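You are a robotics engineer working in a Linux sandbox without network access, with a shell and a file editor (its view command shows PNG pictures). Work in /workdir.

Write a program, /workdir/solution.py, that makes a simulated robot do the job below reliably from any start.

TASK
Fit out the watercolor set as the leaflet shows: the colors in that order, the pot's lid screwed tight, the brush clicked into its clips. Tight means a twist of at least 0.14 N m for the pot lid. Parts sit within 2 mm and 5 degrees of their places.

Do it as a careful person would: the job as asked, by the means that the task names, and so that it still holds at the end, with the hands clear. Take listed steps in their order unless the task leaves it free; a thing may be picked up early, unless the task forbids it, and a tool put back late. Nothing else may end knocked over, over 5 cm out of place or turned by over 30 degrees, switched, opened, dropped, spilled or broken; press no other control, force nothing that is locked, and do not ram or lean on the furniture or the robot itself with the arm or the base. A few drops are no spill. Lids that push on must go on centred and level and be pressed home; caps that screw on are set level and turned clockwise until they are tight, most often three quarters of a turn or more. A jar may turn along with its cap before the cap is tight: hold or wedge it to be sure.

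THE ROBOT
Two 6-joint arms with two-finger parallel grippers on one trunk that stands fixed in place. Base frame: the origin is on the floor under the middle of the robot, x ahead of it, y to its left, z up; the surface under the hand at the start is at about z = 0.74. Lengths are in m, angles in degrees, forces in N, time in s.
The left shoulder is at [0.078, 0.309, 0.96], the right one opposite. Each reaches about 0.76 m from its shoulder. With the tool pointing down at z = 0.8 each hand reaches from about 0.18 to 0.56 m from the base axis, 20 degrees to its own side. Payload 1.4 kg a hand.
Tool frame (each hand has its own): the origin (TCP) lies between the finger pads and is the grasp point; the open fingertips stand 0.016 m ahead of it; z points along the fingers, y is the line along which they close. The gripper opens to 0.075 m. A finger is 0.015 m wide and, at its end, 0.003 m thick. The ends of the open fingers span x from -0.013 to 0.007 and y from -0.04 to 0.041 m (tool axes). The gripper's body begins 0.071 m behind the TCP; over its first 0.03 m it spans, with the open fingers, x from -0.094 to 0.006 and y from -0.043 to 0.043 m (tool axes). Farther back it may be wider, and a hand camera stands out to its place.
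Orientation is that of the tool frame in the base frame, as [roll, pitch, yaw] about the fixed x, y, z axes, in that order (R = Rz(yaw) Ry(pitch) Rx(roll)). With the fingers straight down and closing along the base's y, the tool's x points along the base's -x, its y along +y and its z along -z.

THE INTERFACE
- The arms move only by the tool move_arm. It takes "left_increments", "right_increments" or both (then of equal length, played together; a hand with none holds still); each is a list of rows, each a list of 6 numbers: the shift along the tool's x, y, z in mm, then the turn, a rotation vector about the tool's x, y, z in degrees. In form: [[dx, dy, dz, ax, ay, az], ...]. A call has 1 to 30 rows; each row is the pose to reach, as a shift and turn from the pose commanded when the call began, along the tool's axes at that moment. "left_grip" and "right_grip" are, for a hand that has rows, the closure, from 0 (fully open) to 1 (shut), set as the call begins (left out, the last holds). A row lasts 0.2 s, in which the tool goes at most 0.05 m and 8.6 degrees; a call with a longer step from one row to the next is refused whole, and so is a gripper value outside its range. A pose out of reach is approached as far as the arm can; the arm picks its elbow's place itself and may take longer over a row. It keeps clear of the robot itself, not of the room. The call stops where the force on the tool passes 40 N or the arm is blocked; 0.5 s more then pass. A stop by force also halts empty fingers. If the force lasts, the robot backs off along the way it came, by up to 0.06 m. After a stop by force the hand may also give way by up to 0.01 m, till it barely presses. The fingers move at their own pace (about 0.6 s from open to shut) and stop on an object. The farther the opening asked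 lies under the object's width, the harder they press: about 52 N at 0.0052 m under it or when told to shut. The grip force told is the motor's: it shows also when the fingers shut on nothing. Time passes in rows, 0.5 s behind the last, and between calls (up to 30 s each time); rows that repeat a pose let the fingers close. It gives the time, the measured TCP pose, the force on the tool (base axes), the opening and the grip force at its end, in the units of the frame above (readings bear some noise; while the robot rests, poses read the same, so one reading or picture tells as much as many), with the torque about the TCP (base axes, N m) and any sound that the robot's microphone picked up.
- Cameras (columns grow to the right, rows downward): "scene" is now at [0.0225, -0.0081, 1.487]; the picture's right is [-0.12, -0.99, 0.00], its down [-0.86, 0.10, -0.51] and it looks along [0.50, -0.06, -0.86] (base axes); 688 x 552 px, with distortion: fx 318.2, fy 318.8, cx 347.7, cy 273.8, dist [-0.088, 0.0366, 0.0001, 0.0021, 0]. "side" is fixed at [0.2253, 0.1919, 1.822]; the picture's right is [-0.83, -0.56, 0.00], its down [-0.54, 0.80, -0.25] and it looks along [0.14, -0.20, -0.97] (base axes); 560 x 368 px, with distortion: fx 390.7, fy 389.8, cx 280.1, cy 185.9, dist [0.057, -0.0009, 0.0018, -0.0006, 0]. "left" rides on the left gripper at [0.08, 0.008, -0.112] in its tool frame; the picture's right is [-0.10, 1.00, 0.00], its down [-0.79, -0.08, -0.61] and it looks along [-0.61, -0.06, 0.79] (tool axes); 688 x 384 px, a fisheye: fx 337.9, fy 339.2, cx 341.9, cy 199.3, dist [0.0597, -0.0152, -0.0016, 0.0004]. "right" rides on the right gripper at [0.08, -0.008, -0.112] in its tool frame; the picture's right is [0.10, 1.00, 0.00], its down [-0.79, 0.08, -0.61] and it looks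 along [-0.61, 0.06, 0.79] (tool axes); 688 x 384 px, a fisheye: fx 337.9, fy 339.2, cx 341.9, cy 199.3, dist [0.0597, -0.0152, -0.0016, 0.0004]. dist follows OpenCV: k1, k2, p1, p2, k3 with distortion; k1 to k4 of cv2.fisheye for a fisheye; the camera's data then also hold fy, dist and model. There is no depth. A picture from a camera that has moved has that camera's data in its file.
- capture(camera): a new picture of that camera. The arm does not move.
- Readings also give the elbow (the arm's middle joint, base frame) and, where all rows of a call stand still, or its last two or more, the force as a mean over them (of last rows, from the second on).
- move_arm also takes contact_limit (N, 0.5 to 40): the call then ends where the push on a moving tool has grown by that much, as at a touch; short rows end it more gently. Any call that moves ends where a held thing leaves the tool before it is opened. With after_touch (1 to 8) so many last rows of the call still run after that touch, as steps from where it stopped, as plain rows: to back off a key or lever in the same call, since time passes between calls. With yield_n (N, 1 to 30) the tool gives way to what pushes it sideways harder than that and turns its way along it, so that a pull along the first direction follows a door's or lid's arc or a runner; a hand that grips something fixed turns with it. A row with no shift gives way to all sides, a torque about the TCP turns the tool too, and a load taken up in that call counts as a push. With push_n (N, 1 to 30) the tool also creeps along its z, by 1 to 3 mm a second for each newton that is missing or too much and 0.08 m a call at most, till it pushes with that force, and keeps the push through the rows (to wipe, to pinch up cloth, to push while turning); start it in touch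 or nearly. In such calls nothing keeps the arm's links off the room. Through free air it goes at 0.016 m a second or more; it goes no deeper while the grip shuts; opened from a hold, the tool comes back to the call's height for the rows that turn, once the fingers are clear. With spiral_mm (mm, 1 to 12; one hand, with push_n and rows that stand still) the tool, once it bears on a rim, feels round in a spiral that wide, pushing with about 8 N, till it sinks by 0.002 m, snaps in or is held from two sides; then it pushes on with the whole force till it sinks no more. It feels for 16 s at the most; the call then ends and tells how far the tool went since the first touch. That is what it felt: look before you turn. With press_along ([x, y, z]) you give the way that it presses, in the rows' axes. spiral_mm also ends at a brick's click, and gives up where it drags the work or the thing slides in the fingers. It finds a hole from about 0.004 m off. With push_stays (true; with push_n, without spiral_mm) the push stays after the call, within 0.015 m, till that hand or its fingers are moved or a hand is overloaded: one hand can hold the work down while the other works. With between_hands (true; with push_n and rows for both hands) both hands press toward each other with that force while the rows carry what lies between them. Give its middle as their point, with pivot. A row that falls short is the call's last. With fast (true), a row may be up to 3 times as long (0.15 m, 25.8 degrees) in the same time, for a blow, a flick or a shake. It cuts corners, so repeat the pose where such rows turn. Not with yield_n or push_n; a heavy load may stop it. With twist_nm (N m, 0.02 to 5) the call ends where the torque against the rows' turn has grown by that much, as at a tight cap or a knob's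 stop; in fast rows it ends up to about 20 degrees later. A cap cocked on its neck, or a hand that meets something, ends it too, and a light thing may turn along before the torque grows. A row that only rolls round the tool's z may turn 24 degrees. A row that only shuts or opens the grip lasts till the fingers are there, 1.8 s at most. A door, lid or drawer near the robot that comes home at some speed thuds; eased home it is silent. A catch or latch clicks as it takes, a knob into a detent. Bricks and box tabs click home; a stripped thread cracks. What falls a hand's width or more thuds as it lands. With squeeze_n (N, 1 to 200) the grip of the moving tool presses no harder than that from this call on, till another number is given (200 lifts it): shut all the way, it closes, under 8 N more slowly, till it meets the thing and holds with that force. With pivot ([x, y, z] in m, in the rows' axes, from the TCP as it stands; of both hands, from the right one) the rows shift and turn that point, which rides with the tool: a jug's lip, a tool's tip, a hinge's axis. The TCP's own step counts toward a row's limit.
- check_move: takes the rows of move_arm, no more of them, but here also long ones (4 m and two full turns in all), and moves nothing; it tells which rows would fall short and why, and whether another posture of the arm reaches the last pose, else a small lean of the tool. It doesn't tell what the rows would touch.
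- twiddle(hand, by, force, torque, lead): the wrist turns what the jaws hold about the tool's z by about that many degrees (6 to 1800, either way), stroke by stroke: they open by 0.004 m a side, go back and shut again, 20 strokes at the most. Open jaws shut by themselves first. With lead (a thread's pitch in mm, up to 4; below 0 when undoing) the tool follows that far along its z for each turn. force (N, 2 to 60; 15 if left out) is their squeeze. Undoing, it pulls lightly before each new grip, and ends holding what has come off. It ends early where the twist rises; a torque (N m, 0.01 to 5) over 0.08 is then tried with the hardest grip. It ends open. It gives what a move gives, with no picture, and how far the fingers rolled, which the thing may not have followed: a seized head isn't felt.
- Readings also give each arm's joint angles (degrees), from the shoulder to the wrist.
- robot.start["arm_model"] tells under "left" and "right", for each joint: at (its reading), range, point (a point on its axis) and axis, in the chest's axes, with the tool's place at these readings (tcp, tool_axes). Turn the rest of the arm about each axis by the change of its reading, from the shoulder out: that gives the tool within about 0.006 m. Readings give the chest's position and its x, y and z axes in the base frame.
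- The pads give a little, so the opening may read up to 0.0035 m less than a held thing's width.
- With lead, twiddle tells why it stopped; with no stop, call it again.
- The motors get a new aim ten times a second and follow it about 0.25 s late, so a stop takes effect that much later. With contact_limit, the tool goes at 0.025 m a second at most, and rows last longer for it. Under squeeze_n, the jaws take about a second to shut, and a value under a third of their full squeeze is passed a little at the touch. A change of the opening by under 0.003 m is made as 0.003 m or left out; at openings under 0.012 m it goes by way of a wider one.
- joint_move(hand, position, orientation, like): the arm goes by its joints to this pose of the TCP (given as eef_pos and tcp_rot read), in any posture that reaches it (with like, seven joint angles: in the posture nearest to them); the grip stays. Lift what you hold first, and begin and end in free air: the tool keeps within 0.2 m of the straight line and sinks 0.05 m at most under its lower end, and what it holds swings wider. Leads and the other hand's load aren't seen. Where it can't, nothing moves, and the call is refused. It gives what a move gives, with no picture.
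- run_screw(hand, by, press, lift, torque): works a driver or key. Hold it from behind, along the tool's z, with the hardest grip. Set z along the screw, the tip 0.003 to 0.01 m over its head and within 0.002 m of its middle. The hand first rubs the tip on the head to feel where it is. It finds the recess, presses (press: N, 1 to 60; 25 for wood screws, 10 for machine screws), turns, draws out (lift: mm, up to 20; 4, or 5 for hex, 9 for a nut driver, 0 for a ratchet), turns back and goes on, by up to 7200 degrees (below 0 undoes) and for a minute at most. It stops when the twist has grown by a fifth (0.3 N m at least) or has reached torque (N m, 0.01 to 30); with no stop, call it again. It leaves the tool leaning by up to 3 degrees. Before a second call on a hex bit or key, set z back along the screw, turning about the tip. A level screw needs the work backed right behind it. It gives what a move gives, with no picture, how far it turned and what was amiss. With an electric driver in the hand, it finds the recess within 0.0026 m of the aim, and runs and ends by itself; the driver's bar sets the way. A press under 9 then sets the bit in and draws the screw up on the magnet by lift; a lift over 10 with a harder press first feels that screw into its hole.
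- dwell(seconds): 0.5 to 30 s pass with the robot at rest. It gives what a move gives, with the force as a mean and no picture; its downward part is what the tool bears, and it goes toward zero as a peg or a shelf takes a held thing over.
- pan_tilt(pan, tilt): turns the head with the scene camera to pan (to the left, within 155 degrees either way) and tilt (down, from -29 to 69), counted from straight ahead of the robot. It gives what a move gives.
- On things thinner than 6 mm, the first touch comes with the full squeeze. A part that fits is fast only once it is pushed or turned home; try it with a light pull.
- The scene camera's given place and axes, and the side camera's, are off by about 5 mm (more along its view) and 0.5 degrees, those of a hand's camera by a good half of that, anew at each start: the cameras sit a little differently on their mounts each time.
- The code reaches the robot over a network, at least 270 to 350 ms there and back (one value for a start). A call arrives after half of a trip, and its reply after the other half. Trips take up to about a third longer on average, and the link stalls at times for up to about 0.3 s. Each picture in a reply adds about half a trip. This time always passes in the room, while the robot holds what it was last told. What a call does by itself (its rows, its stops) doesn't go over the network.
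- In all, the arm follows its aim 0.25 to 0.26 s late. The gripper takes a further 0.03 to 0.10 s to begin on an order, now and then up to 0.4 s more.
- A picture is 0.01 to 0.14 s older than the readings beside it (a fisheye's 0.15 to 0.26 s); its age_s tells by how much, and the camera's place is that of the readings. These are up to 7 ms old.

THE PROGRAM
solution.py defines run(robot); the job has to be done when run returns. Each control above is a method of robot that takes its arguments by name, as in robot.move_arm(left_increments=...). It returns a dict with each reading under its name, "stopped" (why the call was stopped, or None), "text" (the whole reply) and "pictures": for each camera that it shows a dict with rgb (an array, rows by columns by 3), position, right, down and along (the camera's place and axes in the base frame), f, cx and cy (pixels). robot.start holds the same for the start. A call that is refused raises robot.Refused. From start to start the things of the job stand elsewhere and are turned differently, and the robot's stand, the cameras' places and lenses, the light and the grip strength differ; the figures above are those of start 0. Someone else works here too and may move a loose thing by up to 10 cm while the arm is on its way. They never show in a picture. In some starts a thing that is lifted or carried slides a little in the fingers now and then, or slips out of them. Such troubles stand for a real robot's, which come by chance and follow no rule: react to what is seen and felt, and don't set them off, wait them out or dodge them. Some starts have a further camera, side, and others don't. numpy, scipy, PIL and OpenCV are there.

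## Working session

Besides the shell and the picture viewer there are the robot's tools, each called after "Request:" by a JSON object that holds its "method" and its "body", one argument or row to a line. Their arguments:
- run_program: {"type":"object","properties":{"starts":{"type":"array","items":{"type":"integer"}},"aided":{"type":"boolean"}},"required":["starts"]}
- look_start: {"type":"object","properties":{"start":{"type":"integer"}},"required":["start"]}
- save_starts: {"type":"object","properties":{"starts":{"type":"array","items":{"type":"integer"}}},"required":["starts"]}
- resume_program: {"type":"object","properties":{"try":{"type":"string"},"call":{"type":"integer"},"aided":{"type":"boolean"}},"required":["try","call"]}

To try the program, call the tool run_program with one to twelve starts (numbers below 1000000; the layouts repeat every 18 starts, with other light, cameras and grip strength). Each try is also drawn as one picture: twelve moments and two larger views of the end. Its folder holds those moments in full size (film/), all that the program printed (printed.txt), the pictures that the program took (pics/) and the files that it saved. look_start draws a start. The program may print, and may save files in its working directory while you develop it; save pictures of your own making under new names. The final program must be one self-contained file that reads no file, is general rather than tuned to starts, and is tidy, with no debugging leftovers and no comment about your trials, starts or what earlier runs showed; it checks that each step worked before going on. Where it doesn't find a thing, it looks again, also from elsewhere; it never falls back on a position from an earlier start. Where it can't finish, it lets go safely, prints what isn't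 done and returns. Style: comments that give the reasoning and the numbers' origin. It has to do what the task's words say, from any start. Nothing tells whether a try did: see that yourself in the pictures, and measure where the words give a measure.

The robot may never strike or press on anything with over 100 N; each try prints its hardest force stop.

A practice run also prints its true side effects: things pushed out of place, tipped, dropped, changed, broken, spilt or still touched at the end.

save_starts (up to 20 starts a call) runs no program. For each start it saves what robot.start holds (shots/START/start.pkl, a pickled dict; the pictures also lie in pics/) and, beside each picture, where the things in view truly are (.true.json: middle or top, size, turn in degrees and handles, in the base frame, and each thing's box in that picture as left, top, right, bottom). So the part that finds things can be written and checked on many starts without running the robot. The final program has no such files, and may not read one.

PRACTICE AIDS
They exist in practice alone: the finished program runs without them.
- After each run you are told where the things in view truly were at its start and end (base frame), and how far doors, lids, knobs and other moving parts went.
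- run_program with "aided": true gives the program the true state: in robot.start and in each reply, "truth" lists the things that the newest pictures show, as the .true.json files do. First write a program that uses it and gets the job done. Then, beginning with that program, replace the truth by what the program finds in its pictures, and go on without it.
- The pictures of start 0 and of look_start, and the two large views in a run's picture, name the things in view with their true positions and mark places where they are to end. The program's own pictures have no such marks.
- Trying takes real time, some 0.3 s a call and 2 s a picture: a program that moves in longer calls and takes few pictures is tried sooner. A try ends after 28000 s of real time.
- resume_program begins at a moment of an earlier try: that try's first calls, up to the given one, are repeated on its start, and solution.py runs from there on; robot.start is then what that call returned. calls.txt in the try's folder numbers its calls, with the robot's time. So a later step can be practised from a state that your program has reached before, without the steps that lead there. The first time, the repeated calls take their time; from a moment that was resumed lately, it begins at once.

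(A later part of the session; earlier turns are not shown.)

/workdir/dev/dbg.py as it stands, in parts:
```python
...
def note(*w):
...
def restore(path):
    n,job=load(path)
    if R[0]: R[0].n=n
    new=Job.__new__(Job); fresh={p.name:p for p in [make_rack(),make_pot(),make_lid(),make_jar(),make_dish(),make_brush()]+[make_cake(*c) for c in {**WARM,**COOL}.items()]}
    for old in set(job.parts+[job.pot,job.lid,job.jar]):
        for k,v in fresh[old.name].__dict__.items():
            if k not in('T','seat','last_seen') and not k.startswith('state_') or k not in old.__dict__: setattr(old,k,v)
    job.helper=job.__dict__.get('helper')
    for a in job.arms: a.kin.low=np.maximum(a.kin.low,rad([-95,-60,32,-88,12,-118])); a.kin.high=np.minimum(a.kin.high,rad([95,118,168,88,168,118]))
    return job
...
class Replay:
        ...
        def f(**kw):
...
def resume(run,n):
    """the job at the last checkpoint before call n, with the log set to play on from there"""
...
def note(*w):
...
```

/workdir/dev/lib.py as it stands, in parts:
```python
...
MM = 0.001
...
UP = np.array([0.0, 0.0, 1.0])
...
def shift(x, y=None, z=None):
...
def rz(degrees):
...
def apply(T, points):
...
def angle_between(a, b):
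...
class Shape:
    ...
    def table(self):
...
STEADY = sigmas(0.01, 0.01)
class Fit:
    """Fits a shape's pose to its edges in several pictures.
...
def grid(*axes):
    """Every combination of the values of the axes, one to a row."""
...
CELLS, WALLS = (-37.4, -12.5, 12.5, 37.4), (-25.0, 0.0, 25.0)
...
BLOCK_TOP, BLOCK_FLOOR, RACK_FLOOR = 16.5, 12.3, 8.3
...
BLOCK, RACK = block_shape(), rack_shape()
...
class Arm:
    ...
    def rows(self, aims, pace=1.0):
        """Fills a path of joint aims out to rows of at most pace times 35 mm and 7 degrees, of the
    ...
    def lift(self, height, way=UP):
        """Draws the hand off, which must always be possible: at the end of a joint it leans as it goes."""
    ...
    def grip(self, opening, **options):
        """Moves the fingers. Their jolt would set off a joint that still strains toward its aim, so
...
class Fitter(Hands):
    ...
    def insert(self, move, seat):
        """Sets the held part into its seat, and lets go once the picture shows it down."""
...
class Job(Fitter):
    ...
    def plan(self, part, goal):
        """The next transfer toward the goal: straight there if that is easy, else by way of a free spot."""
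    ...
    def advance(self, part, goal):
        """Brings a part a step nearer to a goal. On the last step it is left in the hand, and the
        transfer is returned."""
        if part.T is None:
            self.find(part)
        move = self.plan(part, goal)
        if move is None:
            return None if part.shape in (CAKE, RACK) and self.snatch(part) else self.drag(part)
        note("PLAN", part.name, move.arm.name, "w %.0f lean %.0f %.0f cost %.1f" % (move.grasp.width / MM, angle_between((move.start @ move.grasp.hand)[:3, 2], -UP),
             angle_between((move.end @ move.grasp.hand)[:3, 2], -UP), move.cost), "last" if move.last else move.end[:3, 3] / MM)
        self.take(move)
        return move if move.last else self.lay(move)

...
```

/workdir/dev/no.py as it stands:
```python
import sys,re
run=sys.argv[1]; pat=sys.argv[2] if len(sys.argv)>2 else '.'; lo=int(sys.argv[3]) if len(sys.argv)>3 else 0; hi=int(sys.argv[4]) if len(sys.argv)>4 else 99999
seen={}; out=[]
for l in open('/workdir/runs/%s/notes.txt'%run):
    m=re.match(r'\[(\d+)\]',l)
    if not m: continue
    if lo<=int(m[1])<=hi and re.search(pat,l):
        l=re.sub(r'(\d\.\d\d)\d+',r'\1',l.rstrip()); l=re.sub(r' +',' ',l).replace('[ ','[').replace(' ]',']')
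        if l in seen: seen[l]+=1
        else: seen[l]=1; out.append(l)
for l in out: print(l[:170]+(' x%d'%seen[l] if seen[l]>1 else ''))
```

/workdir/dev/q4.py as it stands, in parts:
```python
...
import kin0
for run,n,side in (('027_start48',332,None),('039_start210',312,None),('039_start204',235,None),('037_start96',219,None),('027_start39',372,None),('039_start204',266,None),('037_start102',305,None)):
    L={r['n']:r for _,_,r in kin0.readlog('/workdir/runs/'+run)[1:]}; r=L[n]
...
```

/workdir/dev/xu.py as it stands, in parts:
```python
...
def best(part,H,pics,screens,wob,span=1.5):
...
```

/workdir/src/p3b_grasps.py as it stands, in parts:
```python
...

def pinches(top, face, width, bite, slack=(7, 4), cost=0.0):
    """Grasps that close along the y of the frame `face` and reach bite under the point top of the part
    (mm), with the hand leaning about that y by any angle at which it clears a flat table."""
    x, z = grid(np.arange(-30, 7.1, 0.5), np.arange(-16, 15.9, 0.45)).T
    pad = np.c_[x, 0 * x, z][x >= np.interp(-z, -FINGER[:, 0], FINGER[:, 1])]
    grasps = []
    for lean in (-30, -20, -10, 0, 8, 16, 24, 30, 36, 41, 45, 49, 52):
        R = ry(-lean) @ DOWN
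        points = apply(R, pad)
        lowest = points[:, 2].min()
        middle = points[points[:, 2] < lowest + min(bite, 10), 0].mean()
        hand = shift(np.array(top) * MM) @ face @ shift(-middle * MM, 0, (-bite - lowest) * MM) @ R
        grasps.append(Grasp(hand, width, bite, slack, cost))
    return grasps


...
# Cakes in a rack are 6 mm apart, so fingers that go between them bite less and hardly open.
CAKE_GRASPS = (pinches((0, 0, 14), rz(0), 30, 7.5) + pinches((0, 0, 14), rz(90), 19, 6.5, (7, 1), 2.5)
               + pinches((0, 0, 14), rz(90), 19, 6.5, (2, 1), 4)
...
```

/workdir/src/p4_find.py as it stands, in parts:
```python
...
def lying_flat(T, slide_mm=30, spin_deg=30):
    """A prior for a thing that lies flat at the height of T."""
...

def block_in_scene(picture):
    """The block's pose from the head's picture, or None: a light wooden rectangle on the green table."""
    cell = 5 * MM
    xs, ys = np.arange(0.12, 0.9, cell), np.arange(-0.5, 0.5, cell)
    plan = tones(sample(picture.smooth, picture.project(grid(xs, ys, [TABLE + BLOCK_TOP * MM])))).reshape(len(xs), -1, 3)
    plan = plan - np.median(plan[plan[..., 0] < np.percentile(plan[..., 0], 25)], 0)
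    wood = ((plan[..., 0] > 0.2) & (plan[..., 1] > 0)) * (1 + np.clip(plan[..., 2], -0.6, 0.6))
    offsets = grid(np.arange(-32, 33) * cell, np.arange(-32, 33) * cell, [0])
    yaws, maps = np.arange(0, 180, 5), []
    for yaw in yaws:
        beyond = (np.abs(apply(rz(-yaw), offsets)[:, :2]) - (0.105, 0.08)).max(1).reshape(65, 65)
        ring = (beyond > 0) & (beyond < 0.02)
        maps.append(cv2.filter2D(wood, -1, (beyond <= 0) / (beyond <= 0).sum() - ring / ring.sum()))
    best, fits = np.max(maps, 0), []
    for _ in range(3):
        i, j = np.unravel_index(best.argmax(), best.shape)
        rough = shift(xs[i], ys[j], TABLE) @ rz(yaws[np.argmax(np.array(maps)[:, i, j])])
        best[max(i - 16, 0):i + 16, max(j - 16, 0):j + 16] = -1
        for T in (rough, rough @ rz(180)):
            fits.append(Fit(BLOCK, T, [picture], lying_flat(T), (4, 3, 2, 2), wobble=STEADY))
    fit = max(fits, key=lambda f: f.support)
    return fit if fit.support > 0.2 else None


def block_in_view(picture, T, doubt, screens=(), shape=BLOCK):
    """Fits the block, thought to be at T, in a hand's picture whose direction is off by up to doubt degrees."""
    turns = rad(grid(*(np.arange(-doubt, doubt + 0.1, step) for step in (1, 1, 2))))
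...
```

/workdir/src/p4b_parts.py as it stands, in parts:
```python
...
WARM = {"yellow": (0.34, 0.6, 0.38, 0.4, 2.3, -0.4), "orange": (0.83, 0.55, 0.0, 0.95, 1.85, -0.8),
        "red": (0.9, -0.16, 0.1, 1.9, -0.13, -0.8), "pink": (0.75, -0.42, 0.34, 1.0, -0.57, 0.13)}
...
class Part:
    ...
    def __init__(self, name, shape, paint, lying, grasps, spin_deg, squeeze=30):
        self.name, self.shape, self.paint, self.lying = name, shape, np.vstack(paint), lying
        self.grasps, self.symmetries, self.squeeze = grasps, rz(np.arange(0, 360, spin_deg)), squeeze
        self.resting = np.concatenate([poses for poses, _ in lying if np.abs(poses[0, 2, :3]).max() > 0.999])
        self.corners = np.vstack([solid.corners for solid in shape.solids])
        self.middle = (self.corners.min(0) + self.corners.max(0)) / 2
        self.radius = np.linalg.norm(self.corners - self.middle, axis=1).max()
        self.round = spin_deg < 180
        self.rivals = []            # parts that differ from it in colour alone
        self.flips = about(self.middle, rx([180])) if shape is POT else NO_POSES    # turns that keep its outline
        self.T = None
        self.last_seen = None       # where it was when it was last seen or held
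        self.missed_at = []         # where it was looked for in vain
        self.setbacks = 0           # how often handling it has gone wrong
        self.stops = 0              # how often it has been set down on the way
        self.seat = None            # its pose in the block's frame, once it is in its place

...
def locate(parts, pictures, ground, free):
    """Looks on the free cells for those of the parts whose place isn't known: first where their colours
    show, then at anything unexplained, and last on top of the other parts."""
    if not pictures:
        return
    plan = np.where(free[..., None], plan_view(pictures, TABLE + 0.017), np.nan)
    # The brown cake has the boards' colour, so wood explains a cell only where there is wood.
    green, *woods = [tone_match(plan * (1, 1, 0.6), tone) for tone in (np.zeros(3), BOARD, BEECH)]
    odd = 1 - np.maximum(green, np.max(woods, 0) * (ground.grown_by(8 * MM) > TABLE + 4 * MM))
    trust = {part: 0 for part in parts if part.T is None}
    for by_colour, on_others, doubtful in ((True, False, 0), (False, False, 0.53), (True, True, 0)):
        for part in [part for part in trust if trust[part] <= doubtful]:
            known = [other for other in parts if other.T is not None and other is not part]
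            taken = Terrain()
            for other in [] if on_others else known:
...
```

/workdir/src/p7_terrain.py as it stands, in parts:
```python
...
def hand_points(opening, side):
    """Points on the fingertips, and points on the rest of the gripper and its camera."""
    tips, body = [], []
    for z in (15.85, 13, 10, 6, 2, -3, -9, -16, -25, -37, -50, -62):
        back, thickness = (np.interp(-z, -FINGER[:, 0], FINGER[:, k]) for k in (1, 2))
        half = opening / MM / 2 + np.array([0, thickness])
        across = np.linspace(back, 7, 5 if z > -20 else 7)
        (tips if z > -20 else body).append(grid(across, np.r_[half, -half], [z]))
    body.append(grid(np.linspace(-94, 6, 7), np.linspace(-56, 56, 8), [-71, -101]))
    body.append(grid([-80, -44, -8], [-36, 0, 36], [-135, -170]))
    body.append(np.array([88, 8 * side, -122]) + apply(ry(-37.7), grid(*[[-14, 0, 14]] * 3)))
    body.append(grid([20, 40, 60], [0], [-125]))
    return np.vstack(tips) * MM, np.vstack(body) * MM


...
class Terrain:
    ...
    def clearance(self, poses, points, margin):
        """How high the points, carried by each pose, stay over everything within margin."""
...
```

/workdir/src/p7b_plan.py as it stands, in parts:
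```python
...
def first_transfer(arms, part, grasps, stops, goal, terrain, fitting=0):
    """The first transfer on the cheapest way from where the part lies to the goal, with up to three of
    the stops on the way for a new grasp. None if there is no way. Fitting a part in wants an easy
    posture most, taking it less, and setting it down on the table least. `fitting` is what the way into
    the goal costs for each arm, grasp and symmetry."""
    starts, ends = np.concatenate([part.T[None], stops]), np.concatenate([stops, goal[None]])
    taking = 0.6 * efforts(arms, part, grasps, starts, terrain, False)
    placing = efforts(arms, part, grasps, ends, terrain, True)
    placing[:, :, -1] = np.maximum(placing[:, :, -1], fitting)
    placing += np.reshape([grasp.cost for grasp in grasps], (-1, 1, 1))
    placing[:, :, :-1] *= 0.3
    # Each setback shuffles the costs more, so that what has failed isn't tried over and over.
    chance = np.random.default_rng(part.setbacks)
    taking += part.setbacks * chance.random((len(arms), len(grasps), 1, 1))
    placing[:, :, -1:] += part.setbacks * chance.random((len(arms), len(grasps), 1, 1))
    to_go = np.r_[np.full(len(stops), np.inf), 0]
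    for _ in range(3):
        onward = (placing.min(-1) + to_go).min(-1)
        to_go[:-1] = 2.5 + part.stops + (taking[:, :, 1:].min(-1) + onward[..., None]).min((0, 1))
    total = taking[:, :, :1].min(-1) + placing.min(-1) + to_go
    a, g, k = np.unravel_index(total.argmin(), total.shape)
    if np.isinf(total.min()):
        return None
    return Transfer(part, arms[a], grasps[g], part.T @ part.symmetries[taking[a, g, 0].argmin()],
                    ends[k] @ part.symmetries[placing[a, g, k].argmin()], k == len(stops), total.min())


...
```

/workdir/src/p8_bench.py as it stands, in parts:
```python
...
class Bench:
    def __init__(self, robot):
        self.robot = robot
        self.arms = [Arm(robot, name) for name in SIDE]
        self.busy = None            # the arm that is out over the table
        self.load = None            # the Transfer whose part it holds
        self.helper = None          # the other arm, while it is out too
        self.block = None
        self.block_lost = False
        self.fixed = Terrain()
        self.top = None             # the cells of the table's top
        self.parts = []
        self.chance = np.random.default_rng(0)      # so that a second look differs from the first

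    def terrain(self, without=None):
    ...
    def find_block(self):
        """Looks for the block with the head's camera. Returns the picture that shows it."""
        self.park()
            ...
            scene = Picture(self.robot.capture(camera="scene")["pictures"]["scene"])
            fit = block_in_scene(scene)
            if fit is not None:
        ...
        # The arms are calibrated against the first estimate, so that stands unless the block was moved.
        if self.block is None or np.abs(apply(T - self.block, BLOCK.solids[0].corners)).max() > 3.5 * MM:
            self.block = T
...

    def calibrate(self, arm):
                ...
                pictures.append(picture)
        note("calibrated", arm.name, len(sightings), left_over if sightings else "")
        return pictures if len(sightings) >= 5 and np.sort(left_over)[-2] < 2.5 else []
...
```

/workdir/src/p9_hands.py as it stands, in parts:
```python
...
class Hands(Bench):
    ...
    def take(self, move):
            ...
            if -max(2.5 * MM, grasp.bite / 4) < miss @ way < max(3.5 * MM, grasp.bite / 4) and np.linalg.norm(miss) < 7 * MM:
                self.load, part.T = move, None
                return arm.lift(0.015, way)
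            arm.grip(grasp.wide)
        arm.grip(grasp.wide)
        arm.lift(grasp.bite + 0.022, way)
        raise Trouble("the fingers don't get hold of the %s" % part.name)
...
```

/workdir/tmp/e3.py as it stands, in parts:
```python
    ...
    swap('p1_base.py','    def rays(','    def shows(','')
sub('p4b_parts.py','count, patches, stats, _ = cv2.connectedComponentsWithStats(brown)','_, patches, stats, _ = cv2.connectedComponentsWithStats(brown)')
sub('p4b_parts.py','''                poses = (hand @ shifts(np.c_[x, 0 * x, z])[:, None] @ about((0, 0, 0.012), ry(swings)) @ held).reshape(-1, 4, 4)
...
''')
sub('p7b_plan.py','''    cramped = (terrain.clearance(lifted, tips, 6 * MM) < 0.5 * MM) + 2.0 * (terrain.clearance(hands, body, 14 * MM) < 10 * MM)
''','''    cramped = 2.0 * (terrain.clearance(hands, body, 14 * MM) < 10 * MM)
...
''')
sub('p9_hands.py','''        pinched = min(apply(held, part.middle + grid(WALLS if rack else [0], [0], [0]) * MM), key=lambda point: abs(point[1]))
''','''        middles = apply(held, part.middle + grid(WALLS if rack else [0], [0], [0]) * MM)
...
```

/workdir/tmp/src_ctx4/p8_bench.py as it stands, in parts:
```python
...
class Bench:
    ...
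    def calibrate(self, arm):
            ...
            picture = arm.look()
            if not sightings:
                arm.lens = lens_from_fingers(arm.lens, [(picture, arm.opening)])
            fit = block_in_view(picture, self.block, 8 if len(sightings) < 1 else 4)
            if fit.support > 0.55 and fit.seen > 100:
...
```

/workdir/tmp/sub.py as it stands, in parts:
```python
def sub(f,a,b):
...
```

```bash
cd /workdir && python - <<'E'
import sys; sys.path.insert(0,'tmp')
from sub import *
sub('p4_find.py','''def block_in_scene(picture):
    """The block's pose from the head's picture, or None: a light wooden rectangle on the green table."""''',
'''def block_in_scene(picture, refuted=()):
    """The block's pose from the head's picture, or None: a light wooden rectangle on the green table.
    Poses that a closer look has refuted come last."""''')
sub('p4_find.py','''        best[max(i - 16, 0):i + 16, max(j - 16, 0):j + 16] = -1
        for T in (rough, rough @ rz(180)):
            fits.append(Fit(BLOCK, T, [picture], lying_flat(T), (4, 3, 2, 2), wobble=STEADY))
    fit = max(fits, key=lambda f: f.support)
''','''        for T in (rough, rough @ rz(180)):
            fit = Fit(BLOCK, T, [picture], lying_flat(T), (4, 3, 2, 2), wobble=STEADY)
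            # A board's edges and grain may fit as well as the block's own, but a board is larger and darker.
            fit.merit = fit.support + best[i, j] / 2 - sum(block_gap(fit.T, other) < 8 * MM for other in refuted)
            fits.append(fit)
        best[max(i - 16, 0):i + 16, max(j - 16, 0):j + 16] = -1
    fit = max(fits, key=lambda f: f.merit)
''')
sub('p4_find.py','''def block_in_scene(''','''def block_gap(one, other):
    """How far the block's corners lie apart in two poses."""
    return np.abs(apply(one - other, BLOCK.solids[0].corners)).max()


def block_in_scene(''')
sub('p8_bench.py','fit = block_in_scene(scene)','fit = block_in_scene(scene, self.refuted)')
sub('p8_bench.py','np.abs(apply(T - self.block, BLOCK.solids[0].corners)).max() > 3.5 * MM','block_gap(T, self.block) > 3.5 * MM')
sub('p8_bench.py','''        self.block_lost = False
        self.fixed''','''        self.block_lost = False
        self.refuted = []           # where the head's camera saw the block, but no hand's camera did
        self.fixed''')
sub('p8_bench.py','''        note("calibrated"''','''        if not sightings:
            self.refuted.append(self.block)
        note("calibrated"''')
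sub('p7_terrain.py','''    body.append(grid(np.linspace(-94, 6, 7)''','''    body.append(grid([-94], np.r_[half, -half], [-55]))     # the fingers' roots, as they meet a flat top
    body.append(grid(np.linspace(-94, 6, 7)''')
sub('p3b_grasps.py','''def pinches(top, face, width, bite, slack=(7, 4), cost=0.0):
    """Grasps that close along the y of the frame `face` and reach bite under the point top of the part
    (mm), with the hand leaning about that y by any angle at which it clears a flat table."""''',
'''def pinches(top, face, width, bite, slack=(7, 4), cost=0.0, short=0.0):
    """Grasps that close along the y of the frame `face` and reach bite under the point top of the part
    (mm), with the hand leaning about that y by any angle at which it clears a flat table. At the
    greatest lean the pads stay short of that point."""''')
sub('p3b_grasps.py',"min(bite, 10), 0].mean()","min(bite, 10), 0].mean() + short * (lean == 52)")
sub('p3b_grasps.py','''CAKE_GRASPS = (pinches((0, 0, 14), rz(0), 30, 7.5) + pinches((0, 0, 14), rz(90), 19, 6.5, (7, 1), 2.5)''',
'''# The greatest lean also sets up a cake that lies on its side; there the gripper needs 2.5 mm more over the table.
CAKE_GRASPS = (pinches((0, 0, 14), rz(0), 30, 7.5, short=2.5) + pinches((0, 0, 14), rz(90), 19, 6.5, (7, 1), 2.5)''')
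sub('p4b_parts.py','''        self.stops = 0  ''','''        self.failed = []            # the arms and grasps that didn't get hold of it where it lies
        self.stops = 0  ''')
sub('p9_hands.py','''                self.load, part.T = move, None
                return arm.lift(0.015, way)''','''                self.load, part.T, part.failed = move, None, []
                return arm.lift(0.015, way)''')
sub('p9_hands.py','''        arm.grip(grasp.wide)
        arm.lift(grasp.bite + 0.022, way)
        raise Trouble''','''        part.failed.append((arm, grasp))
        arm.grip(grasp.wide)
        arm.lift(grasp.bite + 0.022, way)
        raise Trouble''')
sub('p7b_plan.py','''    to_go = np.r_''','''    taking[:, :, 0] += [[[3 * part.failed.count((arm, grasp))] for grasp in grasps] for arm in arms]
    to_go = np.r_''')
E
python build.py && python dev/lint.py; grep -n "refuted\|failed" dev/dbg.py; sed -i 's/    job.helper=job.__dict__.get(.helper.)/&; job.refuted=job.__dict__.get("refuted",[])/' dev/dbg.py; sed -i "s/if k not in('T','seat','last_seen') and/if k not in('T','seat','last_seen') and/" dev/dbg.py
cd dev; cat > q5.py <<'E'
from dbg import *
for run,n,name in (('039_start204',404,'brown cake'),('039_start204',200,'pink cake'),('037_start96',200,'pink cake'),('039_start210',300,'green cake'),('027_start43',300,'purple cake')):
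    job=resume(run,n); part=[p for p in job.parts if p.name==name][0]
    row=0 if name.split()[0] in WARM else 1; k=job.rows[row].index(part)
    goal=job.block@job.racks[row].seat@shift(CELLS[k]*MM,0,RACK_FLOOR*MM)
    for step in range(4):
        move=job.plan(part,goal)
        if move is None: print(run,name,'None'); break
        H=move.start@move.grasp.hand; tips,body=hand_points(move.grasp.wide,move.arm.side); ter=job.terrain(part)
        print(run,name,move.arm.name,"w %.0f lean %.0f %.0f cost %.1f" % (move.grasp.width / MM, angle_between(H[:3, 2], -UP),angle_between((move.end @ move.grasp.hand)[:3, 2], -UP), move.cost), "last" if move.last else move.end[:3, 3] / MM,'clear',ter.clearance(H[None],tips,0)*1e3,ter.clearance(H[None],body,0)*1e3)
        if move.last: break
        part.T=move.end; part.stops+=1
E
OMP_NUM_THREADS=1 python q5.py
```

```text
2632 lines
named once: []
attributes never read: set()
long: []
039_start204 brown cake left w 30 lean 10 10 cost 11.4 [368.5   6.1 749.5] clear [7.7] [34.8]
039_start204 brown cake left w 30 lean 38 52 cost 7.6 last clear [3.6] [4.1]
039_start204 pink cake None
037_start96 pink cake None
039_start210 green cake left w 30 lean 38 52 cost 6.3 last clear [6.6] [7.2]
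027_start43 purple cake left w 30 lean 0 0 cost 10.1 [394.7 -19.8 749.5] clear [7.6] [40.5]
027_start43 purple cake left w 30 lean 38 52 cost 6.4 last clear [3.6] [4.1]
```

```bash
cd /workdir && python dev/no.py 039_start204 'PLAN|TROUBLE|snatch|drag|MARK' 190 290 | cut -c1-140; python dev/smoke.py runs/023_start0/ck_0493.pkl | tail -1; cp dev/driver_full.py solution.py; cat solution.py
```

```text
[192] MARK pink cake real 587 clock 426.9
[200] snatch left -2.0 0.03 [12.7 48.5 100.4 -15.3 96.9 9.3]
[207] PLAN pink cake left w 14 lean 0 0 cost 11.2 [344.7 19.8 749.5]
[223] PLAN pink cake right w 30 lean 41 49 cost 6.2 last
[261] TROUBLE the fingers don't get hold of the pink cake
[261] PLAN pink cake right w 30 lean 38 52 cost 7.4 last
[283] MARK yellow cake real 789 clock 614.4
[283] MARK orange cake real 789 clock 614.4
[283] MARK red cake real 789 clock 614.4
[283] MARK pink cake real 789 clock 614.4
[283] MARK purple cake real 789 clock 614.4
[283] PLAN purple cake right w 30 lean 8 8 cost 0.5 last
[] 12.113869667053223
import sys; sys.path.insert(0,'/workdir/dev')
from dbg import *
import lib
def run(robot):
    guarded(lambda: lib.run(wrap(robot)),5000,20)
```

Request:
{"method": "run_program", "body": {
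  "starts": [199,204,223,228,222,217,220,225,232,229],
  "aided": true
}}

```text
start 199: the program ran to its end; ended at 1729 s after 771 calls; force stops 0; side effects: none; picture: runs/041_start199/film.png
truly, at the start (base frame, m): paint set block middle [0.576, -0.112, 0.755], turned -93.0 degrees; pan rack middle [0.582, 0.155, 0.754], turned -92.0 degrees; pan rack middle [0.733, -0.022, 0.746], turned 118.0 degrees; watercolor cake middle [0.507, 0.132, 0.755], turned -95.0 degrees; watercolor cake middle [0.399, 0.006, 0.747], turned 107.0 degrees; watercolor cake middle [0.509, 0.184, 0.755], turned -89.0 degrees; watercolor cake middle [0.366, -0.245, 0.747], turned 49.0 degrees; watercolor cake middle [0.723, -0.166, 0.747], turned 89.0 degrees; watercolor cake middle [0.531, 0.083, 0.755], turned 83.0 degrees; watercolor cake middle [0.524, 0.24, 0.755], turned -27.0 degrees; watercolor cake middle [0.401, -0.079, 0.747], turned -43.0 degrees; water pot middle [0.428, -0.192, 0.763], turned 63.0 degrees; mixing dish middle [0.538, -0.394, 0.757], turned 83.0 degrees; pot lid middle [0.628, -0.482, 0.746], turned 47.0 degrees; travel brush middle [0.475, -0.335, 0.761], turned -90.0 degrees; brush and pot board middle [0.55, -0.345, 0.751], turned -90.0 degrees
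truly, at the end (base frame, m): paint set block middle [0.569, -0.115, 0.755], turned -92.0 degrees; pan rack middle [0.615, -0.078, 0.759], turned -92.0 degrees; pan rack middle [0.554, -0.077, 0.759], turned 89.0 degrees; watercolor cake middle [0.616, -0.04, 0.768], turned 88.0 degrees; watercolor cake middle [0.615, -0.065, 0.768], turned 89.0 degrees; watercolor cake middle [0.614, -0.09, 0.768], turned -92.0 degrees; watercolor cake middle [0.613, -0.116, 0.768], turned 88.0 degrees; watercolor cake middle [0.555, -0.04, 0.768], turned 89.0 degrees; watercolor cake middle [0.555, -0.064, 0.768], turned 88.0 degrees; watercolor cake middle [0.554, -0.089, 0.768], turned -91.0 degrees; watercolor cake middle [0.554, -0.114, 0.768], turned -92.0 degrees; water pot middle [0.612, -0.183, 0.776], turned -166.0 degrees; mixing dish middle [0.548, -0.18, 0.762], turned 113.0 degrees; pot lid middle [0.612, -0.183, 0.795], turned -74.0 degrees; travel brush middle [0.506, -0.103, 0.769], turned -92.0 degrees; yellow t-shirt middle [0.572, -0.623, 0.762], its own corners (two of the hem, then the upper outer ends) [[0.521, -0.63, 0.745], [0.54, -0.621, 0.742], [0.61, -0.68, 0.741], [0.488, -0.545, 0.741]], the middle of its top edge [0.62, -0.579, 0.742], 22% lying open
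Setback: the fingers don't get hold of the rack
Setback: the rack lies otherwise than was thought
Setback: the right arm was stopped: stopped in row 3 (right hand): the held thing left the tool; the commanded pose is now the measured one
Setback: the rack isn't where it was
Setback: the rack is out of reach
Setback: the red cake isn't where it was
Setback: the blue cake doesn't sit right
The set is fitted out.

start 204: the program ran to its end; ended at 1574 s after 714 calls; force stops 0; side effects: none; picture: runs/041_start204/film.png
truly, at the start (base frame, m): paint set block middle [0.516, -0.053, 0.755], turned -6.0 degrees; pan rack middle [0.493, 0.198, 0.754], turned -91.0 degrees; pan rack middle [0.561, 0.318, 0.753], turned 15.0 degrees; watercolor cake middle [0.418, 0.15, 0.755], turned 24.0 degrees; watercolor cake middle [0.574, 0.122, 0.755], turned 141.0 degrees; watercolor cake middle [0.419, 0.225, 0.755], turned -88.0 degrees; watercolor cake middle [0.594, 0.194, 0.753], turned -150.0 degrees; watercolor cake middle [0.314, -0.023, 0.747], turned 165.0 degrees; watercolor cake middle [0.621, 0.069, 0.747], turned -91.0 degrees; watercolor cake middle [0.465, 0.317, 0.751], turned -93.0 degrees; watercolor cake middle [0.482, 0.067, 0.749], turned -97.0 degrees; water pot middle [0.271, -0.151, 0.763], turned 152.0 degrees; mixing dish middle [0.466, -0.31, 0.757], turned -83.0 degrees; pot lid middle [0.64, -0.256, 0.746], turned -126.0 degrees; travel brush middle [0.353, -0.288, 0.761], turned -88.0 degrees; pan board middle [0.453, 0.198, 0.744], turned -91.0 degrees
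truly, at the end (base frame, m): paint set block middle [0.517, -0.051, 0.755], turned -7.0 degrees; pan rack middle [0.478, -0.063, 0.759], turned -7.0 degrees; pan rack middle [0.485, -0.002, 0.759], turned -7.0 degrees; watercolor cake middle [0.448, 0.002, 0.768], turned -7.0 degrees; watercolor cake middle [0.473, -0.001, 0.768], turned 172.0 degrees; watercolor cake middle [0.497, -0.004, 0.768], turned -7.0 degrees; watercolor cake middle [0.522, -0.007, 0.768], turned -9.0 degrees; watercolor cake middle [0.441, -0.058, 0.768], turned 173.0 degrees; watercolor cake middle [0.465, -0.061, 0.768], turned 174.0 degrees; watercolor cake middle [0.49, -0.064, 0.768], turned 173.0 degrees; watercolor cake middle [0.515, -0.067, 0.768], turned 173.0 degrees; water pot middle [0.588, -0.015, 0.776], turned -27.0 degrees; mixing dish middle [0.58, -0.078, 0.762], turned 81.0 degrees; pot lid middle [0.588, -0.015, 0.795], turned 15.0 degrees; travel brush middle [0.499, -0.113, 0.769], turned -7.0 degrees; yellow t-shirt middle [0.472, -0.573, 0.762], its own corners (two of the hem, then the upper outer ends) [[0.421, -0.58, 0.745], [0.44, -0.571, 0.742], [0.51, -0.63, 0.741], [0.388, -0.495, 0.741]], the middle of its top edge [0.52, -0.529, 0.742], 22% lying open
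Setback: the rack doesn't sit right
Setback: the pink cake lies otherwise than was thought
Setback: the green cake lies otherwise than was thought
Setback: the brown cake isn't where it was
The set is fitted out.

start 223: the program ran to its end; ended at 1614 s after 731 calls; force stops 0; side effects: none; picture: runs/041_start223/film.png
truly, at the start (base frame, m): paint set block middle [0.536, -0.106, 0.755], turned -96.0 degrees; pan rack middle [0.548, 0.157, 0.754], turned -91.0 degrees; pan rack middle [0.678, 0.101, 0.751], turned -169.0 degrees; watercolor cake middle [0.494, 0.131, 0.755], turned 48.0 degrees; watercolor cake middle [0.329, 0.221, 0.747], turned -115.0 degrees; watercolor cake middle [0.475, 0.184, 0.755], turned -88.0 degrees; watercolor cake middle [0.343, -0.087, 0.747], turned 177.0 degrees; watercolor cake middle [0.35, 0.077, 0.749], turned 167.0 degrees; watercolor cake middle [0.536, 0.052, 0.755], turned 164.0 degrees; watercolor cake middle [0.476, 0.254, 0.755], turned 0.0 degrees; watercolor cake middle [0.621, 0.251, 0.755], turned -82.0 degrees; water pot middle [0.389, -0.202, 0.763], turned -97.0 degrees; mixing dish middle [0.461, -0.314, 0.757], turned -96.0 degrees; pot lid middle [0.567, -0.389, 0.754], turned 23.0 degrees; travel brush middle [0.415, -0.343, 0.761], turned -97.0 degrees; brush and pot board middle [0.488, -0.363, 0.751], turned -97.0 degrees
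truly, at the end (base frame, m): paint set block middle [0.535, -0.106, 0.755], turned -96.0 degrees; pan rack middle [0.523, -0.066, 0.759], turned -96.0 degrees; pan rack middle [0.583, -0.074, 0.759], turned -96.0 degrees; watercolor cake middle [0.587, -0.036, 0.768], turned 84.0 degrees; watercolor cake middle [0.584, -0.061, 0.768], turned -97.0 degrees; watercolor cake middle [0.581, -0.086, 0.768], turned -96.0 degrees; watercolor cake middle [0.578, -0.111, 0.768], turned 84.0 degrees; watercolor cake middle [0.527, -0.029, 0.768], turned -97.0 degrees; watercolor cake middle [0.524, -0.054, 0.768], turned 84.0 degrees; watercolor cake middle [0.521, -0.078, 0.768], turned -96.0 degrees; watercolor cake middle [0.519, -0.103, 0.768], turned -96.0 degrees; water pot middle [0.572, -0.176, 0.776], turned -163.0 degrees; mixing dish middle [0.508, -0.169, 0.762], turned 53.0 degrees; pot lid middle [0.572, -0.176, 0.795], turned 172.0 degrees; travel brush middle [0.473, -0.089, 0.769], turned -96.0 degrees; brush and pot board middle [0.487, -0.363, 0.751], turned -97.0 degrees
Setback: the block doesn't show where it was
Setback: the green cake isn't where it was
The set is fitted out.

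start 228: the program ran to its end; ended at 1445 s after 652 calls; force stops 0; side effects: none; picture: runs/041_start228/film.png
truly, at the start (base frame, m): paint set block middle [0.508, -0.08, 0.755], turned 9.0 degrees; pan rack middle [0.53, 0.154, 0.754], turned -89.0 degrees; pan rack middle [0.615, 0.133, 0.754], turned -178.0 degrees; watercolor cake middle [0.456, 0.127, 0.755], turned -92.0 degrees; watercolor cake middle [0.363, 0.196, 0.755], turned 84.0 degrees; watercolor cake middle [0.456, 0.179, 0.755], turned -86.0 degrees; watercolor cake middle [0.703, 0.076, 0.747], turned -70.0 degrees; watercolor cake middle [0.7, -0.032, 0.747], turned -169.0 degrees; watercolor cake middle [0.361, -0.025, 0.747], turned -17.0 degrees; watercolor cake middle [0.44, 0.28, 0.749], turned -95.0 degrees; watercolor cake middle [0.567, 0.272, 0.752], turned -179.0 degrees; water pot middle [0.412, -0.22, 0.763], turned 107.0 degrees; mixing dish middle [0.528, -0.33, 0.757], turned 12.0 degrees; pot lid middle [0.592, -0.251, 0.754], turned 69.0 degrees; travel brush middle [0.425, -0.335, 0.761], turned -90.0 degrees; brush and pot board middle [0.5, -0.345, 0.751], turned -90.0 degrees
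truly, at the end (base frame, m): paint set block middle [0.509, -0.08, 0.755], turned 8.0 degrees; pan rack middle [0.473, -0.101, 0.759], turned 8.0 degrees; pan rack middle [0.465, -0.041, 0.759], turned -172.0 degrees; watercolor cake middle [0.428, -0.046, 0.768], turned 9.0 degrees; watercolor cake middle [0.453, -0.043, 0.768], turned -172.0 degrees; watercolor cake middle [0.478, -0.039, 0.768], turned 8.0 degrees; watercolor cake middle [0.503, -0.035, 0.768], turned 8.0 degrees; watercolor cake middle [0.436, -0.106, 0.768], turned -172.0 degrees; watercolor cake middle [0.461, -0.103, 0.768], turned 8.0 degrees; watercolor cake middle [0.486, -0.099, 0.768], turned 8.0 degrees; watercolor cake middle [0.51, -0.095, 0.768], turned -172.0 degrees; water pot middle [0.568, -0.026, 0.776], turned -153.0 degrees; mixing dish middle [0.577, -0.089, 0.762], turned 179.0 degrees; pot lid middle [0.568, -0.026, 0.795], turned 82.0 degrees; travel brush middle [0.508, -0.144, 0.769], turned 8.0 degrees; yellow t-shirt middle [0.522, -0.623, 0.762], its own corners (two of the hem, then the upper outer ends) [[0.471, -0.63, 0.745], [0.49, -0.621, 0.742], [0.56, -0.68, 0.741], [0.438, -0.545, 0.741]], the middle of its top edge [0.57, -0.579, 0.742], 22% lying open
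Setback: the pink cake lies otherwise than was thought
The set is fitted out.

start 222: the program ran to its end; ended at 1513 s after 706 calls; force stops 0; side effects: none; picture: runs/041_start222/film.png
truly, at the start (base frame, m): paint set block middle [0.516, -0.053, 0.755], turned -6.0 degrees; pan rack middle [0.493, 0.198, 0.754], turned -91.0 degrees; pan rack middle [0.561, 0.318, 0.753], turned 15.0 degrees; watercolor cake middle [0.418, 0.15, 0.755], turned 24.0 degrees; watercolor cake middle [0.574, 0.122, 0.755], turned 141.0 degrees; watercolor cake middle [0.419, 0.225, 0.755], turned -88.0 degrees; watercolor cake middle [0.594, 0.194, 0.753], turned -150.0 degrees; watercolor cake middle [0.314, -0.023, 0.747], turned 165.0 degrees; watercolor cake middle [0.621, 0.069, 0.747], turned -91.0 degrees; watercolor cake middle [0.465, 0.317, 0.751], turned -93.0 degrees; watercolor cake middle [0.482, 0.067, 0.749], turned -97.0 degrees; water pot middle [0.271, -0.151, 0.763], turned 152.0 degrees; mixing dish middle [0.466, -0.31, 0.757], turned -83.0 degrees; pot lid middle [0.64, -0.256, 0.746], turned -126.0 degrees; travel brush middle [0.353, -0.288, 0.761], turned -88.0 degrees; brush and pot board middle [0.429, -0.296, 0.751], turned -88.0 degrees
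truly, at the end (base frame, m): paint set block middle [0.517, -0.052, 0.755], turned -6.0 degrees; pan rack middle [0.478, -0.063, 0.759], turned -6.0 degrees; pan rack middle [0.485, -0.004, 0.759], turned -6.0 degrees; watercolor cake middle [0.448, 0.001, 0.768], turned -7.0 degrees; watercolor cake middle [0.473, -0.002, 0.768], turned 174.0 degrees; watercolor cake middle [0.497, -0.005, 0.768], turned -7.0 degrees; watercolor cake middle [0.522, -0.007, 0.768], turned 174.0 degrees; watercolor cake middle [0.441, -0.059, 0.768], turned 174.0 degrees; watercolor cake middle [0.466, -0.061, 0.768], turned 174.0 degrees; watercolor cake middle [0.49, -0.064, 0.768], turned 175.0 degrees; watercolor cake middle [0.515, -0.067, 0.768], turned 173.0 degrees; water pot middle [0.587, -0.016, 0.776], turned 147.0 degrees; mixing dish middle [0.581, -0.078, 0.762], turned -99.0 degrees; pot lid middle [0.587, -0.016, 0.795], turned 25.0 degrees; travel brush middle [0.5, -0.114, 0.769], turned -7.0 degrees; yellow t-shirt middle [0.472, -0.573, 0.762], its own corners (two of the hem, then the upper outer ends) [[0.421, -0.58, 0.745], [0.44, -0.571, 0.742], [0.51, -0.63, 0.741], [0.388, -0.495, 0.741]], the middle of its top edge [0.52, -0.529, 0.742], 22% lying open
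Setback: the pink cake doesn't sit right
Setback: the green cake lies otherwise than was thought
The set is fitted out.

start 217: the program ran to its end; ended at 2014 s after 902 calls; force stops 0; side effects: none; picture: runs/041_start217/film.png
truly, at the start (base frame, m): paint set block middle [0.576, -0.112, 0.755], turned -93.0 degrees; pan rack middle [0.582, 0.155, 0.754], turned -92.0 degrees; pan rack middle [0.733, -0.022, 0.746], turned 118.0 degrees; watercolor cake middle [0.507, 0.132, 0.755], turned -95.0 degrees; watercolor cake middle [0.399, 0.006, 0.747], turned 107.0 degrees; watercolor cake middle [0.509, 0.184, 0.755], turned -89.0 degrees; watercolor cake middle [0.366, -0.245, 0.747], turned 49.0 degrees; watercolor cake middle [0.723, -0.166, 0.747], turned 89.0 degrees; watercolor cake middle [0.531, 0.083, 0.755], turned 83.0 degrees; watercolor cake middle [0.524, 0.24, 0.755], turned -27.0 degrees; watercolor cake middle [0.401, -0.079, 0.747], turned -43.0 degrees; water pot middle [0.428, -0.192, 0.763], turned 63.0 degrees; mixing dish middle [0.538, -0.394, 0.757], turned 83.0 degrees; pot lid middle [0.628, -0.482, 0.746], turned 47.0 degrees; travel brush middle [0.475, -0.335, 0.761], turned -90.0 degrees; brush and pot board middle [0.55, -0.345, 0.751], turned -90.0 degrees
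truly, at the end (base frame, m): paint set block middle [0.577, -0.111, 0.755], turned -92.0 degrees; pan rack middle [0.562, -0.073, 0.759], turned -92.0 degrees; pan rack middle [0.622, -0.075, 0.759], turned 88.0 degrees; watercolor cake middle [0.624, -0.037, 0.768], turned -92.0 degrees; watercolor cake middle [0.623, -0.062, 0.768], turned 88.0 degrees; watercolor cake middle [0.622, -0.087, 0.768], turned 87.0 degrees; watercolor cake middle [0.621, -0.113, 0.768], turned 88.0 degrees; watercolor cake middle [0.563, -0.035, 0.768], turned 88.0 degrees; watercolor cake middle [0.562, -0.061, 0.768], turned 88.0 degrees; watercolor cake middle [0.562, -0.085, 0.768], turned 88.0 degrees; watercolor cake middle [0.561, -0.11, 0.768], turned 88.0 degrees; water pot middle [0.618, -0.179, 0.776], turned -167.0 degrees; mixing dish middle [0.553, -0.175, 0.762], turned 134.0 degrees; pot lid middle [0.618, -0.179, 0.795], turned -52.0 degrees; travel brush middle [0.513, -0.098, 0.769], turned -92.0 degrees; yellow t-shirt middle [0.572, -0.623, 0.762], its own corners (two of the hem, then the upper outer ends) [[0.521, -0.63, 0.745], [0.54, -0.621, 0.742], [0.61, -0.68, 0.741], [0.488, -0.545, 0.741]], the middle of its top edge [0.62, -0.579, 0.742], 22% lying open
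Setback: the fingers don't get hold of the purple cake
Setback: the blue cake doesn't sit right
Setback: the blue cake lies otherwise than was thought
Setback: the blue cake doesn't go in
Setback: the fingers don't get hold of the closed pot
Setback: the closed pot doesn't go in
Setback: the closed pot doesn't go in
The set is fitted out.

start 220: the program ran to its end; ended at 1284 s after 595 calls; force stops 0; side effects: none; picture: runs/041_start220/film.png
truly, at the start (base frame, m): paint set block middle [0.405, -0.085, 0.755], turned 83.0 degrees; pan rack middle [0.438, 0.161, 0.754], turned -89.0 degrees; pan rack middle [0.485, 0.288, 0.752], turned -13.0 degrees; watercolor cake middle [0.364, 0.134, 0.755], turned -92.0 degrees; watercolor cake middle [0.382, 0.079, 0.755], turned 27.0 degrees; watercolor cake middle [0.364, 0.186, 0.755], turned -86.0 degrees; watercolor cake middle [0.274, 0.105, 0.755], turned 167.0 degrees; watercolor cake middle [0.523, 0.081, 0.755], turned 170.0 degrees; watercolor cake middle [0.504, 0.18, 0.755], turned -31.0 degrees; watercolor cake middle [0.377, 0.26, 0.755], turned -157.0 degrees; watercolor cake middle [0.571, 0.014, 0.747], turned -174.0 degrees; water pot middle [0.558, -0.26, 0.758], turned 95.0 degrees; mixing dish middle [0.378, -0.319, 0.757], turned 116.0 degrees; pot lid middle [0.237, -0.316, 0.746], turned -109.0 degrees; travel brush middle [0.325, -0.335, 0.761], turned -90.0 degrees; pan board middle [0.398, 0.16, 0.744], turned -89.0 degrees
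truly, at the end (base frame, m): paint set block middle [0.404, -0.085, 0.755], turned 83.0 degrees; pan rack middle [0.415, -0.125, 0.759], turned -97.0 degrees; pan rack middle [0.355, -0.117, 0.759], turned -97.0 degrees; watercolor cake middle [0.351, -0.154, 0.768], turned -97.0 degrees; watercolor cake middle [0.353, -0.129, 0.768], turned 83.0 degrees; watercolor cake middle [0.356, -0.105, 0.768], turned -97.0 degrees; watercolor cake middle [0.36, -0.08, 0.768], turned -97.0 degrees; watercolor cake middle [0.41, -0.162, 0.768], turned 83.0 degrees; watercolor cake middle [0.413, -0.138, 0.768], turned -97.0 degrees; watercolor cake middle [0.416, -0.113, 0.768], turned 83.0 degrees; watercolor cake middle [0.419, -0.088, 0.768], turned 84.0 degrees; water pot middle [0.369, -0.014, 0.776], turned 26.0 degrees; mixing dish middle [0.432, -0.023, 0.762], turned -32.0 degrees; pot lid middle [0.369, -0.014, 0.795], turned 38.0 degrees; travel brush middle [0.466, -0.103, 0.769], turned 83.0 degrees; yellow t-shirt middle [0.422, -0.623, 0.762], its own corners (two of the hem, then the upper outer ends) [[0.371, -0.63, 0.745], [0.39, -0.621, 0.742], [0.46, -0.68, 0.741], [0.338, -0.545, 0.741]], the middle of its top edge [0.47, -0.579, 0.742], 22% lying open
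Setback: the pot lies otherwise than was thought
The set is fitted out.

start 225: the program ran to its end; ended at 1578 s after 697 calls; force stops 0; side effects: none; picture: runs/041_start225/film.png
truly, at the start (base frame, m): paint set block middle [0.555, -0.007, 0.755], turned -175.0 degrees; pan rack middle [0.544, 0.268, 0.754], turned -90.0 degrees; pan rack middle [0.339, 0.215, 0.751], turned 81.0 degrees; watercolor cake middle [0.466, 0.227, 0.755], turned -93.0 degrees; watercolor cake middle [0.378, 0.03, 0.747], turned -16.0 degrees; watercolor cake middle [0.458, 0.301, 0.755], turned -114.0 degrees; watercolor cake middle [0.583, 0.354, 0.755], turned 40.0 degrees; watercolor cake middle [0.328, 0.0, 0.747], turned -32.0 degrees; watercolor cake middle [0.683, 0.122, 0.747], turned 105.0 degrees; watercolor cake middle [0.474, 0.356, 0.755], turned 35.0 degrees; watercolor cake middle [0.681, 0.197, 0.747], turned 167.0 degrees; water pot middle [0.599, -0.43, 0.758], turned -178.0 degrees; mixing dish middle [0.49, -0.298, 0.757], turned -101.0 degrees; pot lid middle [0.344, -0.134, 0.746], turned -159.0 degrees; travel brush middle [0.451, -0.23, 0.761], turned -103.0 degrees; brush and pot board middle [0.522, -0.256, 0.751], turned -103.0 degrees
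truly, at the end (base frame, m): paint set block middle [0.555, -0.006, 0.755], turned -175.0 degrees; pan rack middle [0.596, -0.047, 0.759], turned 5.0 degrees; pan rack middle [0.591, 0.013, 0.759], turned -175.0 degrees; watercolor cake middle [0.634, -0.043, 0.768], turned -175.0 degrees; watercolor cake middle [0.609, -0.046, 0.768], turned 5.0 degrees; watercolor cake middle [0.584, -0.048, 0.768], turned -175.0 degrees; watercolor cake middle [0.559, -0.051, 0.768], turned 5.0 degrees; watercolor cake middle [0.628, 0.017, 0.768], turned 4.0 degrees; watercolor cake middle [0.604, 0.014, 0.768], turned 5.0 degrees; watercolor cake middle [0.579, 0.012, 0.768], turned 5.0 degrees; watercolor cake middle [0.554, 0.01, 0.768], turned -175.0 degrees; water pot middle [0.493, -0.056, 0.776], turned 125.0 degrees; mixing dish middle [0.487, 0.008, 0.762], turned 68.0 degrees; pot lid middle [0.493, -0.056, 0.795], turned 139.0 degrees; travel brush middle [0.559, 0.058, 0.769], turned -175.0 degrees; yellow t-shirt middle [0.522, -0.523, 0.762], its own corners (two of the hem, then the upper outer ends) [[0.471, -0.53, 0.745], [0.49, -0.521, 0.742], [0.56, -0.58, 0.741], [0.438, -0.445, 0.741]], the middle of its top edge [0.57, -0.479, 0.742], 22% lying open
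Setback: that is out of the right arm's reach
Setback: the lid isn't where it was
The set is fitted out.

start 232: the program ran to its end; ended at 2382 s after 1070 calls; force stops 0; side effects: none; picture: runs/041_start232/film.png
truly, at the start (base frame, m): paint set block middle [0.5, -0.163, 0.755], turned -88.0 degrees; pan rack middle [0.489, 0.099, 0.754], turned -88.0 degrees; pan rack middle [0.644, 0.022, 0.746], turned 85.0 degrees; watercolor cake middle [0.416, 0.07, 0.755], turned -91.0 degrees; watercolor cake middle [0.347, 0.001, 0.755], turned 50.0 degrees; watercolor cake middle [0.436, 0.123, 0.755], turned 157.0 degrees; watercolor cake middle [0.292, -0.18, 0.747], turned 173.0 degrees; watercolor cake middle [0.331, -0.053, 0.747], turned 79.0 degrees; watercolor cake middle [0.558, 0.205, 0.755], turned 112.0 degrees; watercolor cake middle [0.474, 0.205, 0.755], turned 125.0 degrees; watercolor cake middle [0.446, 0.262, 0.747], turned -168.0 degrees; water pot middle [0.618, -0.339, 0.758], turned 97.0 degrees; mixing dish middle [0.478, -0.443, 0.757], turned 55.0 degrees; pot lid middle [0.283, -0.393, 0.746], turned -40.0 degrees; travel brush middle [0.382, -0.398, 0.761], turned -91.0 degrees; brush and pot board middle [0.458, -0.408, 0.751], turned -91.0 degrees
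truly, at the end (base frame, m): paint set block middle [0.499, -0.164, 0.755], turned -88.0 degrees; pan rack middle [0.482, -0.127, 0.759], turned -88.0 degrees; pan rack middle [0.542, -0.124, 0.759], turned -88.0 degrees; watercolor cake middle [0.54, -0.086, 0.768], turned -87.0 degrees; watercolor cake middle [0.541, -0.111, 0.768], turned -88.0 degrees; watercolor cake middle [0.542, -0.136, 0.768], turned 92.0 degrees; watercolor cake middle [0.543, -0.161, 0.768], turned 92.0 degrees; watercolor cake middle [0.48, -0.089, 0.768], turned 92.0 degrees; watercolor cake middle [0.482, -0.114, 0.768], turned -88.0 degrees; watercolor cake middle [0.482, -0.14, 0.768], turned -88.0 degrees; watercolor cake middle [0.484, -0.165, 0.768], turned -88.0 degrees; water pot middle [0.547, -0.227, 0.776], turned 65.0 degrees; mixing dish middle [0.483, -0.23, 0.762], turned 139.0 degrees; pot lid middle [0.547, -0.227, 0.795], turned -118.0 degrees; travel brush middle [0.435, -0.156, 0.769], turned -88.0 degrees; brush and pot board middle [0.457, -0.408, 0.751], turned -91.0 degrees
Setback: the yellow cake doesn't sit right
Setback: the yellow cake doesn't go in
Setback: the yellow cake doesn't go in
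Setback: the yellow cake doesn't go in
Setback: the pink cake doesn't sit right
Setback: the left arm was stopped: stopped in row 4 (left hand): the held thing left the tool; the commanded pose is now the measured one
Setback: the green cake is nowhere to be seen
Setback: the green cake is nowhere to be seen
Setback: the green cake is nowhere to be seen
Setback: the green cake is nowhere to be seen
Setback: the pot lies otherwise than was thought
The set is fitted out.

start 229: the program ran to its end; ended at 1399 s after 621 calls; force stops 0; side effects: none; picture: runs/041_start229/film.png
truly, at the start (base frame, m): paint set block middle [0.574, 0.015, 0.755], turned -90.0 degrees; pan rack middle [0.578, 0.258, 0.754], turned 94.0 degrees; pan rack middle [0.728, 0.03, 0.746], turned 86.0 degrees; watercolor cake middle [0.516, 0.227, 0.755], turned -93.0 degrees; watercolor cake middle [0.418, 0.381, 0.747], turned 147.0 degrees; watercolor cake middle [0.516, 0.279, 0.755], turned -87.0 degrees; watercolor cake middle [0.374, 0.32, 0.747], turned -143.0 degrees; watercolor cake middle [0.453, 0.158, 0.755], turned -109.0 degrees; watercolor cake middle [0.432, 0.307, 0.755], turned 114.0 degrees; watercolor cake middle [0.555, 0.379, 0.751], turned -176.0 degrees; watercolor cake middle [0.605, 0.361, 0.755], turned 122.0 degrees; water pot middle [0.71, -0.263, 0.763], turned -35.0 degrees; mixing dish middle [0.518, -0.239, 0.757], turned 93.0 degrees; pot lid middle [0.425, -0.082, 0.746], turned -165.0 degrees; travel brush middle [0.475, -0.235, 0.761], turned -90.0 degrees; pan board middle [0.55, 0.253, 0.744], turned -90.0 degrees
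truly, at the end (base frame, m): paint set block middle [0.572, 0.015, 0.755], turned -90.0 degrees; pan rack middle [0.556, 0.053, 0.759], turned 90.0 degrees; pan rack middle [0.616, 0.054, 0.759], turned 90.0 degrees; watercolor cake middle [0.616, 0.092, 0.768], turned -90.0 degrees; watercolor cake middle [0.616, 0.067, 0.768], turned 90.0 degrees; watercolor cake middle [0.616, 0.042, 0.768], turned -90.0 degrees; watercolor cake middle [0.616, 0.016, 0.768], turned -89.0 degrees; watercolor cake middle [0.556, 0.09, 0.768], turned -90.0 degrees; watercolor cake middle [0.556, 0.065, 0.768], turned -90.0 degrees; watercolor cake middle [0.556, 0.041, 0.768], turned 91.0 degrees; watercolor cake middle [0.556, 0.015, 0.768], turned 90.0 degrees; water pot middle [0.617, -0.05, 0.776], turned -143.0 degrees; mixing dish middle [0.552, -0.05, 0.762], turned -73.0 degrees; pot lid middle [0.617, -0.05, 0.795], turned -14.0 degrees; travel brush middle [0.508, 0.025, 0.769], turned -90.0 degrees; yellow t-shirt middle [0.572, -0.523, 0.762], its own corners (two of the hem, then the upper outer ends) [[0.521, -0.53, 0.745], [0.54, -0.521, 0.742], [0.61, -0.58, 0.741], [0.488, -0.445, 0.741]], the middle of its top edge [0.62, -0.479, 0.742], 22% lying open
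Setback: the rack doesn't sit right
Setback: the green cake lies otherwise than was thought
The set is fitted out.
```

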